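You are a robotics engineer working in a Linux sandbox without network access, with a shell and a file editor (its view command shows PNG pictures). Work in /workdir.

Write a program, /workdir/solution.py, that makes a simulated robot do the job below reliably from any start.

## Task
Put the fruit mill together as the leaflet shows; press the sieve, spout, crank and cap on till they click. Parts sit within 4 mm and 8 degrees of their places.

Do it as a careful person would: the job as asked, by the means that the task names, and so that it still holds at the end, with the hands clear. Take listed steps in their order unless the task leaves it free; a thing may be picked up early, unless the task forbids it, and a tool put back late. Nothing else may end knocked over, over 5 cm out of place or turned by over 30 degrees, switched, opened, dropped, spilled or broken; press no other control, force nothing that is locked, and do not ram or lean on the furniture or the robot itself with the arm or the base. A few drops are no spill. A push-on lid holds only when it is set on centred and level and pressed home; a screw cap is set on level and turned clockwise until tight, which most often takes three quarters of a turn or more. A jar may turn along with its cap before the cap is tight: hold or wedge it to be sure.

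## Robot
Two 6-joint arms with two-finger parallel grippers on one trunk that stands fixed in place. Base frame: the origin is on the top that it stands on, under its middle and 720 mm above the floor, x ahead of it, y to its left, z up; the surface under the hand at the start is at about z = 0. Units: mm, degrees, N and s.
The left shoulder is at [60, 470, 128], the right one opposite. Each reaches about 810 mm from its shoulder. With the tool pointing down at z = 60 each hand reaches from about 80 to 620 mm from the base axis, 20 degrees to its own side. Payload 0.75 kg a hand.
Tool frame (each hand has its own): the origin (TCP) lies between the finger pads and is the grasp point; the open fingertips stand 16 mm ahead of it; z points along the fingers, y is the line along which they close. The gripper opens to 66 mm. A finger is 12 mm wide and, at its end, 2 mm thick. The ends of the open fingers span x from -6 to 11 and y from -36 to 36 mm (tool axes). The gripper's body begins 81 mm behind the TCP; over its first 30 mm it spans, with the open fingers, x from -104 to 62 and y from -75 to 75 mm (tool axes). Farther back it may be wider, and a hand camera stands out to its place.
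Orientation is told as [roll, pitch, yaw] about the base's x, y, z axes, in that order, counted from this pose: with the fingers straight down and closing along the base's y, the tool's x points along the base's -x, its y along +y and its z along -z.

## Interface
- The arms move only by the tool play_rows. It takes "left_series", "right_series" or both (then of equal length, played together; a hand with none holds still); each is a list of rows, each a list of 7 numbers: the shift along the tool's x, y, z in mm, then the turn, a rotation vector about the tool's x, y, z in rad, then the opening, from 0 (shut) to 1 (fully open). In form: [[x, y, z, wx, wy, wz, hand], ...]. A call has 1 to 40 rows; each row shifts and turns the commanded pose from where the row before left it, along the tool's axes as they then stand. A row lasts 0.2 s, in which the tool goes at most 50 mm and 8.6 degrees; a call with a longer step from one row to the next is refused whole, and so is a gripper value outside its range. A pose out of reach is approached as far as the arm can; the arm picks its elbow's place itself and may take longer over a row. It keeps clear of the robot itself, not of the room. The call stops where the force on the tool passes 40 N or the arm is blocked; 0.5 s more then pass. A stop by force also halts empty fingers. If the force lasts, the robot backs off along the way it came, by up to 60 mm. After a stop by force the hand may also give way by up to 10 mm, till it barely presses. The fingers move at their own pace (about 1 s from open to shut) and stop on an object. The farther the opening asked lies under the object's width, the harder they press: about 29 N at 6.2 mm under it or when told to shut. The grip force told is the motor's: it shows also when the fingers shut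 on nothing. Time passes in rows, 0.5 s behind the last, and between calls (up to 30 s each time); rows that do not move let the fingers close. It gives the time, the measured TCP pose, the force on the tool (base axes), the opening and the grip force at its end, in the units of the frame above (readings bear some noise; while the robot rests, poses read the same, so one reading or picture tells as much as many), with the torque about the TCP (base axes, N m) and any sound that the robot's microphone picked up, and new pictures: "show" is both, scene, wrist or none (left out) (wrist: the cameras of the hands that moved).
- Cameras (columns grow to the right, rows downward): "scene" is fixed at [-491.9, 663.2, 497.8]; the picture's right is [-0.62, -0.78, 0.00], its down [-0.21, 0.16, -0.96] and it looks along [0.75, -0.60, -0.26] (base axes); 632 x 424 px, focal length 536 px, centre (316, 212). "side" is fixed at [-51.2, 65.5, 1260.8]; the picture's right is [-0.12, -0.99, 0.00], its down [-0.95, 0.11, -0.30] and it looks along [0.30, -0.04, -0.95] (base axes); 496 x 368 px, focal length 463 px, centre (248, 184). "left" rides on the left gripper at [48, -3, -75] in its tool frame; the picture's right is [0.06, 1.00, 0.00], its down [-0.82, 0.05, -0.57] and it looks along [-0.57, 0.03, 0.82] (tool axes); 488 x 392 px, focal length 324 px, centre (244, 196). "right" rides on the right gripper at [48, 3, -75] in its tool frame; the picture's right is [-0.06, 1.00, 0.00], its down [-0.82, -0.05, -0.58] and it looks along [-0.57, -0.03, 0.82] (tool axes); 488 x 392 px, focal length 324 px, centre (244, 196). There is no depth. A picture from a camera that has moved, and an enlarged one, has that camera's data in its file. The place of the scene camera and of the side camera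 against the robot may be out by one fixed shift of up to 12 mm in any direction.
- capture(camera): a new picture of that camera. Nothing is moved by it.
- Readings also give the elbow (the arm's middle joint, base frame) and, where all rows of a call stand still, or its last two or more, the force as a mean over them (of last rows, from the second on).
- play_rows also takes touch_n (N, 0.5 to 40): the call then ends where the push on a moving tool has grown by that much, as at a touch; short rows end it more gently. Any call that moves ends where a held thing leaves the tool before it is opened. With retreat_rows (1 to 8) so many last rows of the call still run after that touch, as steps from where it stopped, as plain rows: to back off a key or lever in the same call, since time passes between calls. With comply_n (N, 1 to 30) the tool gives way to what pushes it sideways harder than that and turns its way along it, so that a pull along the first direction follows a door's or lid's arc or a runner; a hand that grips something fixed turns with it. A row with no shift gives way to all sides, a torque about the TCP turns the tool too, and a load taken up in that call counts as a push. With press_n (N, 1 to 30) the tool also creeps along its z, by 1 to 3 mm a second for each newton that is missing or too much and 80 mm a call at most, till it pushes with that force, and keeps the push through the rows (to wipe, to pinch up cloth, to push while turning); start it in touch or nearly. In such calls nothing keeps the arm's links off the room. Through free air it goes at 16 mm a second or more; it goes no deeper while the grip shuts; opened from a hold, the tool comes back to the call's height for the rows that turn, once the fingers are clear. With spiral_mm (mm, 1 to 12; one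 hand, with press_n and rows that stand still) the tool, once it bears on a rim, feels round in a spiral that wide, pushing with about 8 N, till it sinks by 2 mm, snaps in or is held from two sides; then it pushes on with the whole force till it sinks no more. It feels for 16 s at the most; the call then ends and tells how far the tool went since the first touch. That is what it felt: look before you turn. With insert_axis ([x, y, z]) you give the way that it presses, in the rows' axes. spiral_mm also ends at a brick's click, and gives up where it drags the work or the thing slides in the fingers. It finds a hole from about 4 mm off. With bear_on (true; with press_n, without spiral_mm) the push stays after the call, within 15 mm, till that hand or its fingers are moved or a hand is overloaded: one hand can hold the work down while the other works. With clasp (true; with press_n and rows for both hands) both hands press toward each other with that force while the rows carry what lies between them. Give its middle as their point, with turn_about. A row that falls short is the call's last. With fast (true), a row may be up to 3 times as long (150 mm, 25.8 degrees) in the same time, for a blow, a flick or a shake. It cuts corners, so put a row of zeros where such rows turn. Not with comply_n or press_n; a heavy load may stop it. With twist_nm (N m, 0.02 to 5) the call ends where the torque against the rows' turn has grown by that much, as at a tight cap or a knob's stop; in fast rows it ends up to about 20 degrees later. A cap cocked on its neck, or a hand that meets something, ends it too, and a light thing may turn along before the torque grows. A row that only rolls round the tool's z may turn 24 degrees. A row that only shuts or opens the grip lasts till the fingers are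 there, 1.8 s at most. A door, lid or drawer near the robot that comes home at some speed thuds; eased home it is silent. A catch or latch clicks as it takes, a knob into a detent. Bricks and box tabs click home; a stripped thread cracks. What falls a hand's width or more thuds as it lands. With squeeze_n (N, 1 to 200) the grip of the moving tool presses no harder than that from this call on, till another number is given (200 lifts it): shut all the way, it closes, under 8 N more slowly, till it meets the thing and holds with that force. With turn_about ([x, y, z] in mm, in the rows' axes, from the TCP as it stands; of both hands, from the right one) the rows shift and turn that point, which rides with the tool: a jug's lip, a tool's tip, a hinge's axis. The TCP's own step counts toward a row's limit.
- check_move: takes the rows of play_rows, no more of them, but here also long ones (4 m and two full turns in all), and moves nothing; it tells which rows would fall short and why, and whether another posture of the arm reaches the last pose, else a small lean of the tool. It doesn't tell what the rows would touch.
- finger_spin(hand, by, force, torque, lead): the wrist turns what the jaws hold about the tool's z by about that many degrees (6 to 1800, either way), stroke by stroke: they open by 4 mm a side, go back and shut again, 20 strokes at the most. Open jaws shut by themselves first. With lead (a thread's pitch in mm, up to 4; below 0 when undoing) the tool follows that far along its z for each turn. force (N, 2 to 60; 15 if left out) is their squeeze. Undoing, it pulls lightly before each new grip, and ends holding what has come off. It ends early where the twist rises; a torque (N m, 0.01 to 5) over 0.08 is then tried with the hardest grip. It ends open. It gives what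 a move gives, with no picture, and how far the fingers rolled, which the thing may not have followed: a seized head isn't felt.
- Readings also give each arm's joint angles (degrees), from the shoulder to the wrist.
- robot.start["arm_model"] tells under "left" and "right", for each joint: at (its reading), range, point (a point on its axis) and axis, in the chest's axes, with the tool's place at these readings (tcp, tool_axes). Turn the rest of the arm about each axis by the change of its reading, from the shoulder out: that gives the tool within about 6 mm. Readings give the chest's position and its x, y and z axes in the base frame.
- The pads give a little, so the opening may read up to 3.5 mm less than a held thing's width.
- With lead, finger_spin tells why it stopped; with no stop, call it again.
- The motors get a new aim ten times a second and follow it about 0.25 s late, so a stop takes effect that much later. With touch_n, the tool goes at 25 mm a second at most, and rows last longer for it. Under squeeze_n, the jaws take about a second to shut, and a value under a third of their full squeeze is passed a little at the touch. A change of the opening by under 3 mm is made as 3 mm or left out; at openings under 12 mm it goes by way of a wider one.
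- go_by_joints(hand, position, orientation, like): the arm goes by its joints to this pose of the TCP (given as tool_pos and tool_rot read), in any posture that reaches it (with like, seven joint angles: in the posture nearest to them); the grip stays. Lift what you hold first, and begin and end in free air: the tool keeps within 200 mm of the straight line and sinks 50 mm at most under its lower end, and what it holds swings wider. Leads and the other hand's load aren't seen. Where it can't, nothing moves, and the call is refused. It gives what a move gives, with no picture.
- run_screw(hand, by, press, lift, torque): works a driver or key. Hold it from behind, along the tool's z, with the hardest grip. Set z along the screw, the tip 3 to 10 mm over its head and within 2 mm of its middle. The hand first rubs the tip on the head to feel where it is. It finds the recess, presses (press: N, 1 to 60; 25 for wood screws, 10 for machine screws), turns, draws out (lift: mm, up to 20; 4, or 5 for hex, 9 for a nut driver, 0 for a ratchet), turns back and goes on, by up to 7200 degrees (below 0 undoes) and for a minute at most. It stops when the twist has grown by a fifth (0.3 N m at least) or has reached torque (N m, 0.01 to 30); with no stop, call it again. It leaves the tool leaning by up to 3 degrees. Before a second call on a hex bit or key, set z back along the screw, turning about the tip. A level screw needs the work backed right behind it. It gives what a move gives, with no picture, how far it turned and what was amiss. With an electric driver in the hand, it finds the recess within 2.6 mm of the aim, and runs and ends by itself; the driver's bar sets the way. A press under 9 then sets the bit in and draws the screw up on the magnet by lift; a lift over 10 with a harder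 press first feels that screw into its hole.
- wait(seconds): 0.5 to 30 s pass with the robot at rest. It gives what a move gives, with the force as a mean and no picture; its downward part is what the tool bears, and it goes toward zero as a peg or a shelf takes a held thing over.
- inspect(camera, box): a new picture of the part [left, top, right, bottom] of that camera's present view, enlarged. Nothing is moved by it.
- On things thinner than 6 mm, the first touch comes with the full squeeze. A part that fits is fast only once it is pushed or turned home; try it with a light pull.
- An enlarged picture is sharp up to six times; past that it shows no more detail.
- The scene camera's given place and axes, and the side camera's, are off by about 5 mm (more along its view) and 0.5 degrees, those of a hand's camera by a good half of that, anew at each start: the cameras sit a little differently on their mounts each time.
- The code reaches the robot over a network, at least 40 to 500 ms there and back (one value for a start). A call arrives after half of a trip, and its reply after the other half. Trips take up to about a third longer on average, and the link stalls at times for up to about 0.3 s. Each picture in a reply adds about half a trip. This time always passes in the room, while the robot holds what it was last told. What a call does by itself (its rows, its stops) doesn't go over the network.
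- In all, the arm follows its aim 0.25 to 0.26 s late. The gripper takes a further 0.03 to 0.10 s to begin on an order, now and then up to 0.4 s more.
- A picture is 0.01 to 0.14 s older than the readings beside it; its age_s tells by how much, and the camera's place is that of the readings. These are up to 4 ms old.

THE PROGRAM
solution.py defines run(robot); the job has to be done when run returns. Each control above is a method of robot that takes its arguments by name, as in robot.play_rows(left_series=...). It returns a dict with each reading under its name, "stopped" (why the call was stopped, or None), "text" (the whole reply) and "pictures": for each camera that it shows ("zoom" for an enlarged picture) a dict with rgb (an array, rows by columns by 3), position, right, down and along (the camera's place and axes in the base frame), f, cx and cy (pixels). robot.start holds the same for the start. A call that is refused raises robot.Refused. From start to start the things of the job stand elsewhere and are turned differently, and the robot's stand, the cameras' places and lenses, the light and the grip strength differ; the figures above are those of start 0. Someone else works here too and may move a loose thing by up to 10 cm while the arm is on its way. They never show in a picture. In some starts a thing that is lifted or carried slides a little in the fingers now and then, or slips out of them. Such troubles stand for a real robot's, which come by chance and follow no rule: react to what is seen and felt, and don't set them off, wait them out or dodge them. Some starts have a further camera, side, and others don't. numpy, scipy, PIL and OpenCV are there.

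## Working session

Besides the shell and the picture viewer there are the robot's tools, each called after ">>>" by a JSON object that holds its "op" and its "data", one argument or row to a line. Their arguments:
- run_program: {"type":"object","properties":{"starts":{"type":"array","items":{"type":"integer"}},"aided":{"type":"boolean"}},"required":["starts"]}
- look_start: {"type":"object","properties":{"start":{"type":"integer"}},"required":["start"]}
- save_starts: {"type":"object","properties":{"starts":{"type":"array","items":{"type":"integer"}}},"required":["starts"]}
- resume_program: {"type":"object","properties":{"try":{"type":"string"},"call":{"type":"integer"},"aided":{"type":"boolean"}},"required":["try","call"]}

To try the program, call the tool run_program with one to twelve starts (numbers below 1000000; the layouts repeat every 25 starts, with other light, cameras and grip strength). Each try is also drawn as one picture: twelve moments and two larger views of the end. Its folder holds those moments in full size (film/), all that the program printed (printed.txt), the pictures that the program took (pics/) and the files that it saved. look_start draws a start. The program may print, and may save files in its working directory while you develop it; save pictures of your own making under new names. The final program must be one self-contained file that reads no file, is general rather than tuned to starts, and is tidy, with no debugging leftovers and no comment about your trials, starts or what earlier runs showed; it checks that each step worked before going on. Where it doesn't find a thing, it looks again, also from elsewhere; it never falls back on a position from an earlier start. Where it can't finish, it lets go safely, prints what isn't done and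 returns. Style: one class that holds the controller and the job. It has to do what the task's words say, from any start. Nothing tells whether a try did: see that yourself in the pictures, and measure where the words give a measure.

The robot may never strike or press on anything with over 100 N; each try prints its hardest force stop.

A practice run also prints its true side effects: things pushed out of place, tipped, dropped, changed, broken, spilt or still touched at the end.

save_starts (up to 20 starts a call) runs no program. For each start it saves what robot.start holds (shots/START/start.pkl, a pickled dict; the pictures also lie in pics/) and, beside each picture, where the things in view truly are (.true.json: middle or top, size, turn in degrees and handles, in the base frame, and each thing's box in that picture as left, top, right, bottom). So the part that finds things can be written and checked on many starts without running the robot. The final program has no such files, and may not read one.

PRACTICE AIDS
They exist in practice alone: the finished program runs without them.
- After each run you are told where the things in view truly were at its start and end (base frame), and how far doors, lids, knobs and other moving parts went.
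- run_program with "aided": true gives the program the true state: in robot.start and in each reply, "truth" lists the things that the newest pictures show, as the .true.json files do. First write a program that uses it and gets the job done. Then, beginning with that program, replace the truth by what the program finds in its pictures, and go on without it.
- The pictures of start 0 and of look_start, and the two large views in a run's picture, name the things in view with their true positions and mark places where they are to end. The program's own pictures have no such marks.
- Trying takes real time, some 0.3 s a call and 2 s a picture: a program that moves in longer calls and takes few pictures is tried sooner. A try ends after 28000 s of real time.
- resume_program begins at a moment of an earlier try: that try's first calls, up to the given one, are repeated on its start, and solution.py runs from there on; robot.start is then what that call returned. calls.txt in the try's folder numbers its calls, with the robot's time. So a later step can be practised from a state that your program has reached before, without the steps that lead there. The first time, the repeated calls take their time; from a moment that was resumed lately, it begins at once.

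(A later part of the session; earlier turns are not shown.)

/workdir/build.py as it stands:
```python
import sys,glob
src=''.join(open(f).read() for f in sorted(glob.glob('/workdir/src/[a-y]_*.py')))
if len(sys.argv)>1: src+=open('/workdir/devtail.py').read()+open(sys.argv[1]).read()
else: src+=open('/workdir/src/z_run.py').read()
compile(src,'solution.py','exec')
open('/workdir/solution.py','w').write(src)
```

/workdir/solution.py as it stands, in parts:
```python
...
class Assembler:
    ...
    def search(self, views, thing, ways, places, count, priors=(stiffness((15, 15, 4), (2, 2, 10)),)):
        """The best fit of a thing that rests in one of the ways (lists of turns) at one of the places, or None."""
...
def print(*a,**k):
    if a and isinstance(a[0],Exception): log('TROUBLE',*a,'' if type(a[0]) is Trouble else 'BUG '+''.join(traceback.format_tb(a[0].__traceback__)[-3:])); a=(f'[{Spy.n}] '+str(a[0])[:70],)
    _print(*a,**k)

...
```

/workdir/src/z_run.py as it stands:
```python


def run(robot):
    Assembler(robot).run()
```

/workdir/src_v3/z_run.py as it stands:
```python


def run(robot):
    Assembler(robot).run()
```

```bash
cd /workdir; tail -n +331 src/g_job.py; cat devtail.py x14.py ed.py
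```

```text
        """The shift from where the part's seat is thought to be to where this view has it."""
        held = [] if arm.load is None else [(part.shell, tool_pose(arm, view.q) @ arm.grip)]
        mouth = apply(self.mill.T @ part.place, part.lead - part.sense * part.gates[0] * EZ)
        found = match([view], self.mill, self.mill.T, stiffness(2.5, 0.4), self.screens('mill') + held, reach, pivot=mouth)
        shift = found.pivot - mouth if found.score > 0.15 else np.zeros(3)
        base = self.things[part.base]
        if base is not self.mill and held:
            T = shifted(base.T, shift)
            found = match([view], base, T, stiffness(0.7, 0.7), self.screens(base.name) + held, pivot=mouth + shift)
            if found.score > 0.15:
                step = apply(found.T @ inverse(self.mill.T @ base.place), mouth) - mouth - shift
                shift = shift + step - found.T[:3, 2] * (step @ found.T[:3, 2])
        return shift

    def tool_for(self, plan, shift=0):
        """The tool's pose, near to the planned one, that lays the held part on its seat.

        A slant of the part in the fingers is made good as far as the arm can; the seat sets the rest straight."""
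        arm, seat, R = plan.arm, plan.put @ inverse(plan.grasp.T), (plan.put @ plan.arm.grip)[:3, :3]
        turn = rotvec(seat[:3, :3] @ R.T if plan.part.keyed else swing(R[:, 2], seat[:3, 2]))
        T = pose(plan.berth.T[:3, 3] + shift + plan.part.bias * plan.berth.final, rotation(turn) @ R)
        left = np.array([0, 0.2, 0.4, 0.6])
        S = np.array([nudge(np.r_[0, 0, 0, -share * turn], apply(T, plan.part.lead)) @ T @ inverse(arm.grip) for share in left])
        return S[np.argmin(strain(arm, readings_for(arm, S)) + left * np.degrees(norm(turn)))]

    def aim(self, plan, reach):
        """Looks at the held part and its seat; gives the tool's pose for the seated part."""
        view = self.look(plan.arm)
        self.check_load(plan.arm, view, reach)
        return self.tool_for(plan, self.sight_seat(plan.arm, plan.part, view, reach))

    def astray(self, plan, S):
        """The shift that would bring the held part's leading end to its seat."""
        lead = apply(plan.arm.grip, plan.part.lead)
        return apply(S, lead) - apply(tool_pose(plan.arm), lead)

    def to_go(self, plan, S):
        return self.astray(plan, S) @ plan.berth.way

    def engage(self, plan, S, gate):
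        """Tries the held part on, a little differently each time, till it passes a narrow place so far from its seat."""
        arm, way = plan.arm, plan.berth.way
        across, depth = unit(np.cross(way, EX + 0.3 * EZ)), min(6.5, gate - 1)
        for k in range(24):
            aside = about(way, 137.5 * k) @ across * 0.5 * np.sqrt(k)
            self.approach(arm, shifted(S, aside - (gate + 3.5) * way), way, 0.8, 4)
            self.follow(arm, self.straight(arm, shifted(S, aside - (gate - depth) * way), 2), firm=False)
            S = self.aim(plan, 6)
            if self.to_go(plan, S) < max(gate - depth + 3, 6):
                return shifted(S, way * self.to_go(plan, S) - self.astray(plan, S))
        raise Trouble(f'the {plan.part.name} does not go on')

    def insert(self, plan, S):
        """Brings the held part through the narrow places that are still ahead and slides it home."""
        arm, way, part = plan.arm, plan.berth.way, plan.part
        if part.standing:
            self.engage(plan, S, part.gates[0])
            return
        for gate in part.gates:
            if self.to_go(plan, S) > gate - 3:
                S = self.engage(plan, S, gate)
        self.sounds.clear()
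        end = shifted(S, way * (-2.5 if part.clicks and not part.clicked else 0 if part.clicks else part.beyond - plan.grasp.short))
        path = self.straight(arm, end, 2)
        self.follow(arm, path[-5::-3][::-1] + path[-4:], firm=False, touch_n=min(20 + 1.2 * drag(arm, S, way), 38))
        if part.clicks and not part.clicked:
            self.click(plan, S)

    def click(self, plan, S):
        """Presses till the part clicks. The auger passes a push from behind on to the sieve, so that is kept small."""
        part = plan.part
        most = 12.5 if plan.grasp.short else (16 if part.sense > 0 else 24) + 4 * min(part.presses, 2)
        part.presses += not plan.grasp.short
        if plan.arm.sure and not self.sounds:
            self.press(plan.arm, S, plan.berth.way, np.arange(0, most, 0.8 if part.sense > 0 else 2))
        part.clicked = 'snap' in self.sounds
        for name in ('sieve', 'crank')[:self.sounds.count('pop')]:
            self.things[name].clicked = self.things[name].done = False

    def let_go(self, arm):
        """Opens the fingers, draws back and looks at how the part has come to rest."""
        part, T, final = arm.load, tool_pose(arm), arm.plan.berth.final
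        part.T, arm.load, arm.refuge = T @ arm.grip, None, backed(T, HOVER)
        self.set_grip(arm, opened(arm.grasp, 3.5), squeeze_n=200)
        self.withdraw(arm)
        self.set_grip(arm, WIDEST)
        if not final:
            self.observe(self.look(arm), part, 24 if arm.grasp.soft else 10)
            return
        self.examine(arm, part, 24 if arm.grasp.soft else 10)
        if part.standing:
            self.measure([part], apply(part.T, part.middle), 250, 2)
            miss = (apply(arm.plan.berth.T, part.middle) - apply(part.T, part.middle)) * (1, 1, 0)
            part.bias = (part.bias + miss / 2).clip(-4, 4)

    def examine(self, arm, part, reach):
        """Takes the place of a part on the mill from where the hand is."""
        view = self.look(arm)
        shift = self.sight_seat(arm, part, view, 8)
        if part.keyed:
            part.T = pose(part.T[:3, 3], self.berth(part).T[:3, :3])
        self.observe(view, part, reach)
        part.T = shifted(part.T, -shift)

    def measure(self, parts, point, distance, count):
        """Takes the places of parts on the mill from several views of a point."""
        views = self.look_at(point, distance, count)
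        for part in parts:
            found = match(views, part, part.T, stiffness(3, 5), self.screens(part.name), 8)
            if found.points > 80 and found.score > 0.27:
                part.T = found.T

    def withdraw(self, arm):
        refuge, arm.refuge = arm.refuge, None
        if refuge is not None:
            self.line(arm, refuge)

    def put(self, plan):
        """Carries the held part to its berth and leaves it there."""
        arm, berth, gates = plan.arm, plan.berth, plan.part.gates
        self.travel(arm, readings_for(arm, shifted(self.tool_for(plan), berth.entry)))
        if berth.final:
            S = self.aim(plan, 12)
            arm.refuge = tool_pose(arm)
            self.approach(arm, shifted(S, -berth.way * (gates[0] + 9)), berth.way, 1.5)
            self.insert(plan, self.aim(plan, 4))
        else:
            self.check_load(arm, self.look(arm), 12)
            self.approach(arm, shifted(self.tool_for(plan), 8 * EZ), -EZ, 1.0)
            self.follow(arm, self.straight(arm, shifted(self.tool_for(plan), -2 * EZ), 2), firm=False)
        self.let_go(arm)

    def push_home(self, part):
        """Takes hold of a part that is already on its way in, and brings it home."""
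        part.pushes += 1
        plan = self.plan(part, part.holds, lift=0)
        if plan is None:
            raise Trouble(f'there is no way to push the {part.name} home')
        self.take(plan)
        S = self.aim(plan, 0)
        centred = shifted(S, -plan.berth.way * self.to_go(plan, S))
        if norm(self.astray(plan, centred)) > 4:
            self.line(plan.arm, centred, 2)
        self.insert(plan, S)
        self.let_go(plan.arm)

    def trim(self, crank):
        """Looks along the shaft and swings the crank plumb, by closing the fingers loosely on its knob.

        The crank has some play on the shaft and falls back a little, so it is swung too far, and farther each time."""
        plan, beyond = self.plan(crank, crank.nudges, lift=0), 0
        if plan is None:
            raise Trouble('there is no way to get at the crank')
        arm, aside = plan.arm, plan.berth.T[:3, 1]
        for nudges in range(6):
            self.set_grip(arm, WIDEST)
            self.travel(arm, readings_for(arm, backed(plan.put, HOVER)))
            self.examine(arm, crank, 24)
            off = -aside @ crank.T[:3, :3] @ KNOB
            if abs(off) < 4 or nudges == 5:
                break
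            beyond = np.clip(beyond * (beyond * off > 0) + off / 2, -9, 9)
            self.reach_for(plan, (off + beyond) * aside)
            for room in (0.3, 12):
                self.set_grip(arm, opened(plan.grasp, room))
            self.withdraw(arm)

    # ------------------------------------------------------------ the job
    def misfit(self, part):
        """How far a part is short of its place, how far beside it and by what angle it is turned from it."""
        berth = self.berth(part)
        step = apply(berth.T, part.middle * EZ) - apply(part.T, part.middle * EZ)
        short = step @ berth.way
        turn = max(angle(part.T[:3, k], berth.T[:3, k]) for k in ((0, 2) if part.keyed else (2,)))
        return short, norm(step - short * berth.way), turn

    def threaded(self, part):
        """Whether the part is so near its seat that it is pushed there rather than fetched."""
        short, beside, _ = self.misfit(part)
        return -6 < short < part.run and beside < part.play and angle(part.T[:3, 2], self.berth(part).T[:3, 2]) < 25

    def sits(self, part):
        """Whether the part is in its place; a little more is allowed once it has been pushed twice."""
        (short, beside, turn), lenient = self.misfit(part), part.pushes > 1
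        if part.clicks:
            return part.clicked and self.threaded(part) and turn < (6.5 if part.keyed else 8)
        return -4 < short < part.leeway[lenient] and beside < (3.8 if lenient else 3) and turn < 7

    def recover(self):
        """After a mishap: learns what the hands still hold and brings them into the clear."""
        for arm in self.arms.values():
            arm.shunned.append(arm.q)
            if arm.load is not None:
                self.set_grip(arm, 0)
                try:
                    self.check_load(arm, self.look(arm), 20)
                except Trouble as trouble:
                    print(trouble)
            if arm.load is None and arm.opening == 0:
                self.set_grip(arm, opened(arm.grasp, 6), squeeze_n=200)
            self.withdraw(arm)

    def due(self):
        return next((part for part in self.parts if not part.done), None)

    def advance(self, part):
        """Does the next step that brings the part toward its place, from whatever state things are in."""
        holder = next((arm for arm in self.arms.values() if arm.load is not None), None)
        missing = [p for p in self.parts if p.T is None and (p is part or p.last is not None)]
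        if holder is not None:
            self.put(self.revise(holder))
        elif missing:
            self.find_again(missing[0])
        elif self.sits(part):
            part.T, part.done = self.berth(part).T, True
            for arm in self.arms.values():
                arm.shunned.clear()
        elif self.threaded(part) and part.keyed and part.clicked:
            self.trim(part)
        elif self.threaded(part):
            self.push_home(part)
        else:
            self.fetch(part)

    def review(self):
        """Looks the finished mill over; a part that is out of place counts as not done. Tells whether all is well."""
        self.measure(self.parts, apply(self.mill.T, vec(60, 0, 90)), 300, 4)
        self.trim(self.things['crank'])
        for part in self.parts:
            part.pushes = max(part.pushes, 2)
            part.done = self.sits(part)
        return self.due() is None

    def assemble(self):
        self.survey()
        reviews, troubled = 0, False
        while True:
            part = self.due()
            try:
                if troubled:
                    troubled = False
                    self.recover()
                if part is None:
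                    reviews += 1
                    if reviews > 3 or self.review():
                        return
                elif part.setbacks < SETBACKS and part.steps < 40:
                    part.steps += 1
                    self.advance(part)
                else:
                    return
            except Exception as trouble:
                print(trouble)
                troubled = True
                if part is not None:
                    part.setbacks += 1

    def finish(self):
        """Sets down what is still held, takes the hands away and tells what is not done."""
        for arm in self.arms.values():
            try:
                self.withdraw(arm)
                if arm.load is not None:
                    arm.plan = self.stopover(arm.load, arm)
                    if arm.plan:
                        self.put(arm.plan)
                self.travel(arm, self.lookout(arm, HOME))
            except (Trouble, self.robot.Refused) as trouble:
                print(trouble)
        undone = [part.name for part in self.parts if not part.done]
        print('Not done: ' + ', '.join(undone) if undone else 'The mill is put together.')

    def run(self):
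        try:
            self.assemble()
        except (Trouble, self.robot.Refused) as trouble:
            print(trouble)
        self.finish()

import pickle,traceback,os
np.set_printoptions(precision=2,suppress=True,linewidth=200)
LOG=open('log.txt','w')
def log(*a): print(f'[{Spy.n}]',*a,file=LOG,flush=True)
class Spy:
    n=0; rec=[]; truth={}
    def __init__(s,r): s._r=r; s.start=r.start if 'scene' in r.start.get('pictures',{}) and 'arm_model' in r.start and 'left' in r.start['pictures'] else pickle.load(open('/workdir/shots/4/start.pkl','rb')); s.Refused=r.Refused; s.see(r.start)
    def see(s,r):
        for t in r.get('truth') or []: Spy.truth[t['name']]=t
    def __getattr__(s,k):
        def f(**kw):
            r=getattr(s._r,k)(**kw); Spy.n+=1; s.see(r)
            Spy.rec.append((Spy.n,k,{a:b for a,b in kw.items() if 'series' not in a},{a:b for a,b in r.items() if a not in('pictures','truth')}))
            extra=[l for l in r['text'].split('\n') if not l.startswith(('time:','left_','right_','chest')) and 'joints allow' not in l and 'stops so far' not in l]
            if k not in('capture','check_move') and (r['stopped'] or extra): log('REPLY',r['stopped'],' | '.join(extra)[:400])
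            return r
        return f
def checkpoint(job,tag):
    pickle.dump((Spy.n,{k:v for k,v in vars(job).items() if k!='robot' and not callable(v)}),open(f'ck_{tag}.pkl','wb')); log('checkpoint',tag)
def restore(job,path):
    Spy.n,d=pickle.load(open(path,'rb'))
    fresh={p.name:vars(p) for p in job.parts}
    mill=vars(job.mill); vars(job).update(d); job.mill.solids=job.mill.shell=mill['solids']
    for p in job.parts: vars(p).update({k:v for k,v in fresh[p.name].items() if k not in('T','done','clicked','last','presses','relaid') or k not in vars(p)})
    for t in (job.mill,job.rack): t.middle=t.middle
    job.sounds=[]; job.margin=MARGINS[0]; job.table=job.table if job.table is not None else ConvexHull(np.vstack([apply(t.T,t.corners) for t in job.things.values() if t.T is not None]+[a.shoulder for a in job.arms.values()])[:,:2]).equations; job.survey=lambda: None
    for a in job.arms.values():
        if a.load is not None: a.load=job.things[a.load.name]
        vars(a).setdefault('shunned',[]); vars(a).setdefault('adrift',False)
def draw(view,edges,tag,scale=2):
    im=np.ascontiguousarray(cv2.resize(view.rgb,None,fx=scale,fy=scale,interpolation=cv2.INTER_CUBIC))
    for e in edges:
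        if len(e.P):
            for (u,v),s in zip((project(view,e.P)[0]+0.5)*scale-0.5,backing(view,e)):
                cv2.circle(im,(int(round(u*8)),int(round(v*8))),8,(0,255,0) if s>0.25 else (255,0,255),-1,cv2.LINE_AA,3)
    cv2.imwrite(f'o_{Spy.n:04d}_{tag}.jpg',im[...,::-1])
_match=match
def match(views,thing,T,prior,others=(),*a,**k):
    f=_match(views,thing,T,prior,others,*a,**k)
    if not hasattr(thing,'name'): thing.name='loaded'
    if DRAW and views:
        d=nudge_between(T,f.T,f.pivot)
        log('  match',thing.name,round(f.score,2),f.points,d[:3].round(1),np.degrees(d[3:]).round(1))
        draw(views[0],[visible_edges(views[0],[(thing.solids,f.T)],others)],thing.name)
    return f
DRAW=False
def run(robot):
    pickle.dump(robot.start,open('start.pkl','wb')); spy=Spy(robot); job=Assembler(spy); t0=time.time()
    try: main(job)
    except Exception: tb=traceback.format_exc(); log(tb); print(tb[-120:])
    pickle.dump(Spy.rec,open('rec.pkl','wb')); print('calls',Spy.n,'real',round(time.time()-t0))
_approach=Assembler.approach; _arrive=Assembler.arrive; MISS=[]
def arrive(self,arm,path,gain=1.0):
    _arrive(self,arm,path,gain); MISS.append(self.offset(arm,path[-1]))
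def approach(self,arm,T,way,*a,**k):
    MISS.clear(); r=_approach(self,arm,T,way,*a,**k)
    log('  approach',' '.join(f'{norm(m-way*(m@way)):.1f}/{m@way:.1f}' for m in MISS)); return r
Assembler.approach=approach; Assembler.arrive=arrive
_grip=Assembler.set_grip
def set_grip(self,arm,gap,**o):
    _grip(self,arm,gap,**o); log('  grip',round(gap,1),'->',arm.gap,self.reply[arm.side+'_gripper_force'])
Assembler.set_grip=set_grip
def describe(job,part,p):
    if p is None: return f'{part.name}: no plan'
    part=p.part; G=p.put if p.pick is None else part.T@p.pick
    return f'{part.name}: {p.arm.side} cost {p.cost:.1f} g{p.grasp.cost:.1f} w{p.grasp.width} d{16-p.grasp.contact[2]:.1f} pick z{G[:3,2].round(1)} x{G[:3,0].round(1)} put z{p.put[:3,2].round(1)} x{p.put[:3,0].round(1)}'+('' if p.berth.final else f' STATION {p.berth.T[:3,3].round()} z{p.berth.T[:3,2].round(1)}')
def where(job,arm,S,tag=''):
    """error of the held part's lead in the mill frame"""
    R=job.mill.T[:3,:3]; T=tool_pose(arm); p=arm.load
    e=(apply(T@arm.grip,p.lead)-apply(S@arm.grip,p.lead))@R; a=np.degrees(rotvec(T[:3,:3]@S[:3,:3].T))@R
    c=chain(arm.shoulder,joints_for(arm.shoulder,arm.aim)+arm.error[:6])[0]
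    log(tag,'at',e.round(1),'rot',a.round(1),'aim',((c[:3,3]-T[:3,3])@R).round(1),'F',(arm.force@R).round(0),'gap',arm.gap)

def snap(job,arm,tag):
    v=job.look(arm); cv2.imwrite(f's_{Spy.n:04d}_{tag}.jpg',v.rgb[::-1,::-1,::-1]); return v

def wrap(name,before=None,after=None):
    f=getattr(Assembler,name)
    def g(self,*a,**k):
        if before: before(self,*a,**k)
        r=f(self,*a,**k)
        if after: after(self,r,*a,**k)
        return r
    setattr(Assembler,name,g)
EVENTS=[]
wrap('take',lambda j,p: log(describe(j,p.part,p)))
wrap('engage',None,lambda j,S,p,S0,gate: where(j,p.arm,S,f'engaged {gate}'))
wrap('aim',None,lambda j,S,p,reach: log('  to go',round(j.to_go(p,S),1)))
def _pre(j,*a): j.n0=len(Spy.rec)
wrap('press',_pre,lambda j,r,arm,S,way,F: (log('press',' '.join('%.0f%s'%(-np.dot(x[3][arm.side+'_ft_force'],way),'!'*('snap' in x[3]['text'])+'POP'*('pop' in x[3]['text'])) for x in Spy.rec[j.n0-1:]),'side',Spy.rec[-2][3][arm.side+'_ft_force']@j.mill.T[:3,1:3],'drag',round(drag(arm,S,way))),where(j,arm,S,'after')))
wrap('insert',None,lambda j,r,p,S: where(j,p.arm,S,'seated'))
wrap('sits',None,lambda j,r,part: j.misfit(part)[1]<20 and log('SITS',part.name,r,np.round(j.misfit(part),1),part.clicked))
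wrap('find_again',lambda j,p: log('FIND AGAIN',p.name,p.last),lambda j,r,p: log('FOUND',p.name,apply(p.T,p.middle).round(),p.T[:3,2].round(2)))
wrap('advance',None,lambda j,r,part: part.done and checkpoint(j,part.name))
wrap('survey',None,lambda j,r: checkpoint(j,'survey'))
wrap('recover',lambda j: checkpoint(j,f'trouble{Spy.n}'))
wrap('restate',lambda j,a: log('RESTATE',np.degrees(a.lag).round(1),a.adrift),lambda j,r,a: log('  restated',np.degrees(joints_for(a.shoulder,a.aim)-a.q).round(1)))
wrap('put',lambda j,p: log('PUT',p.part.name,'final' if p.berth.final else p.berth.T[:3,3].round()))
_print=print
def print(*a,**k):
    if a and isinstance(a[0],Exception): log('TROUBLE',*a,'' if type(a[0]) is Trouble else 'BUG '+''.join(traceback.format_tb(a[0].__traceback__)[-3:])); a=(f'[{Spy.n}] '+str(a[0])[:70],)
    _print(*a,**k)

_shows=Assembler.shows
def shows(self,view,part,found):
    r=_shows(self,view,part,found); log('  tint',part.name,round(float(tinted(view,part,found.T,self.screens(part.name))),2)); return r
Assembler.shows=shows
def _draw_on(j,r):
    global DRAW
    DRAW=True
    log('SURVEY mill',j.mill.T[:3,3].round(),j.mill.T[:3,0].round(2),' '.join(f'{t.name} {None if t.T is None else apply(t.T,t.middle).round().astype(int)}' for t in j.things.values() if t.cradle is None))
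wrap('survey',None,_draw_on)
def main(job):
    job.run()
SETBACKS=5
def sub(path,old,new,cnt=1):
    s=open(path).read(); assert old in s,(path,old[:60]); open(path,'w').write(s.replace(old,new,cnt))
def span(path,a,b,new):
    s=open(path).read(); i=s.index(a); j=s.index(b,i) if b else len(s); open(path,'w').write(s[:i]+new+s[j:])
A,B,V,C,D,E,F,G=('/workdir/src/'+n+'.py' for n in ('a_geom','b_vision','b_vision2','c_things','d_arm','e_plans','f_job','g_job'))
T='/workdir/devtail.py'
```

```bash
cd /workdir; cp -r src src_v4; python3 build.py; awk 'length>120{print FILENAME":"FNR": "length}' src/*.py | tr '\n' ' '; python3 - <<'E'
import ast,re
s=open('/workdir/solution.py').read()
t=ast.parse(s)
names=[n.name for n in ast.walk(t) if isinstance(n,ast.FunctionDef)]
names+=[x.id for n in t.body if isinstance(n,ast.Assign) for tg in n.targets for x in ast.walk(tg) if isinstance(x,ast.Name)]
for n in names:
    if len(re.findall(r'\b'+n+r'\b',s))<2: print('unused',n)
# keyword attrs
kws={k.arg for n in ast.walk(t) if isinstance(n,ast.Call) for k in n.keywords if k.arg}
for k in sorted(kws):
    if not re.search(r'\.'+k+r'\b',s) and not re.search(r"'"+k+"'",s): print('kw',k,end='; ')
E
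python3 -m pyflakes solution.py 2>&1 | head; python3 --version
```

```text
src/b_vision2.py:30: 126 src/b_vision2.py:31: 121 src/b_vision2.py:139: 124 src/b_vision2.py:140: 129 src/c_things.py:81: 122 src/c_things.py:116: 124 src/c_things.py:121: 122 src/c_things.py:125: 125 src/c_things.py:127: 123 src/c_things.py:128: 126 src/c_things.py:130: 126 src/c_things.py:131: 124 src/c_things.py:211: 133 src/c_things.py:215: 125 src/d_arm.py:47: 121 src/d_arm.py:186: 126 src/e_plans.py:11: 121 src/e_plans.py:24: 125 src/e_plans.py:41: 127 src/e_plans.py:49: 128 src/e_plans.py:50: 131 src/e_plans.py:51: 129 src/e_plans.py:66: 122 src/e_plans.py:76: 136 src/e_plans.py:81: 125 src/e_plans.py:93: 122 src/e_plans.py:241: 134 src/f_job.py:10: 126 src/f_job.py:37: 129 src/f_job.py:65: 121 src/f_job.py:94: 122 src/f_job.py:120: 122 src/f_job.py:255: 129 src/f_job.py:269: 121 src/f_job.py:270: 123 src/f_job.py:292: 126 src/f_job.py:293: 127 src/g_job.py:54: 130 src/g_job.py:115: 132 src/g_job.py:117: 135 src/g_job.py:334: 123 src/g_job.py:353: 128 src/g_job.py:371: 121 src/g_job.py:393: 132 unused at_height
unused __init__
kw N; kw R; kw axis; kw black; kw blue; kw borderMode; kw brass; kw brown; kw camera; kw default; kw dull; kw fillet; kw firm; kw helps; kw keepdims; kw key; kw left_out; kw lift; kw like; kw limit; kw orientation; kw owner; kw reach; kw red; kw rust; kw scale; kw scales; kw show; kw spacing; kw squeeze_n; kw steel; kw touch_n; kw yellow; 
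python3.13: No module named pyflakes
Python 3.13.15
```

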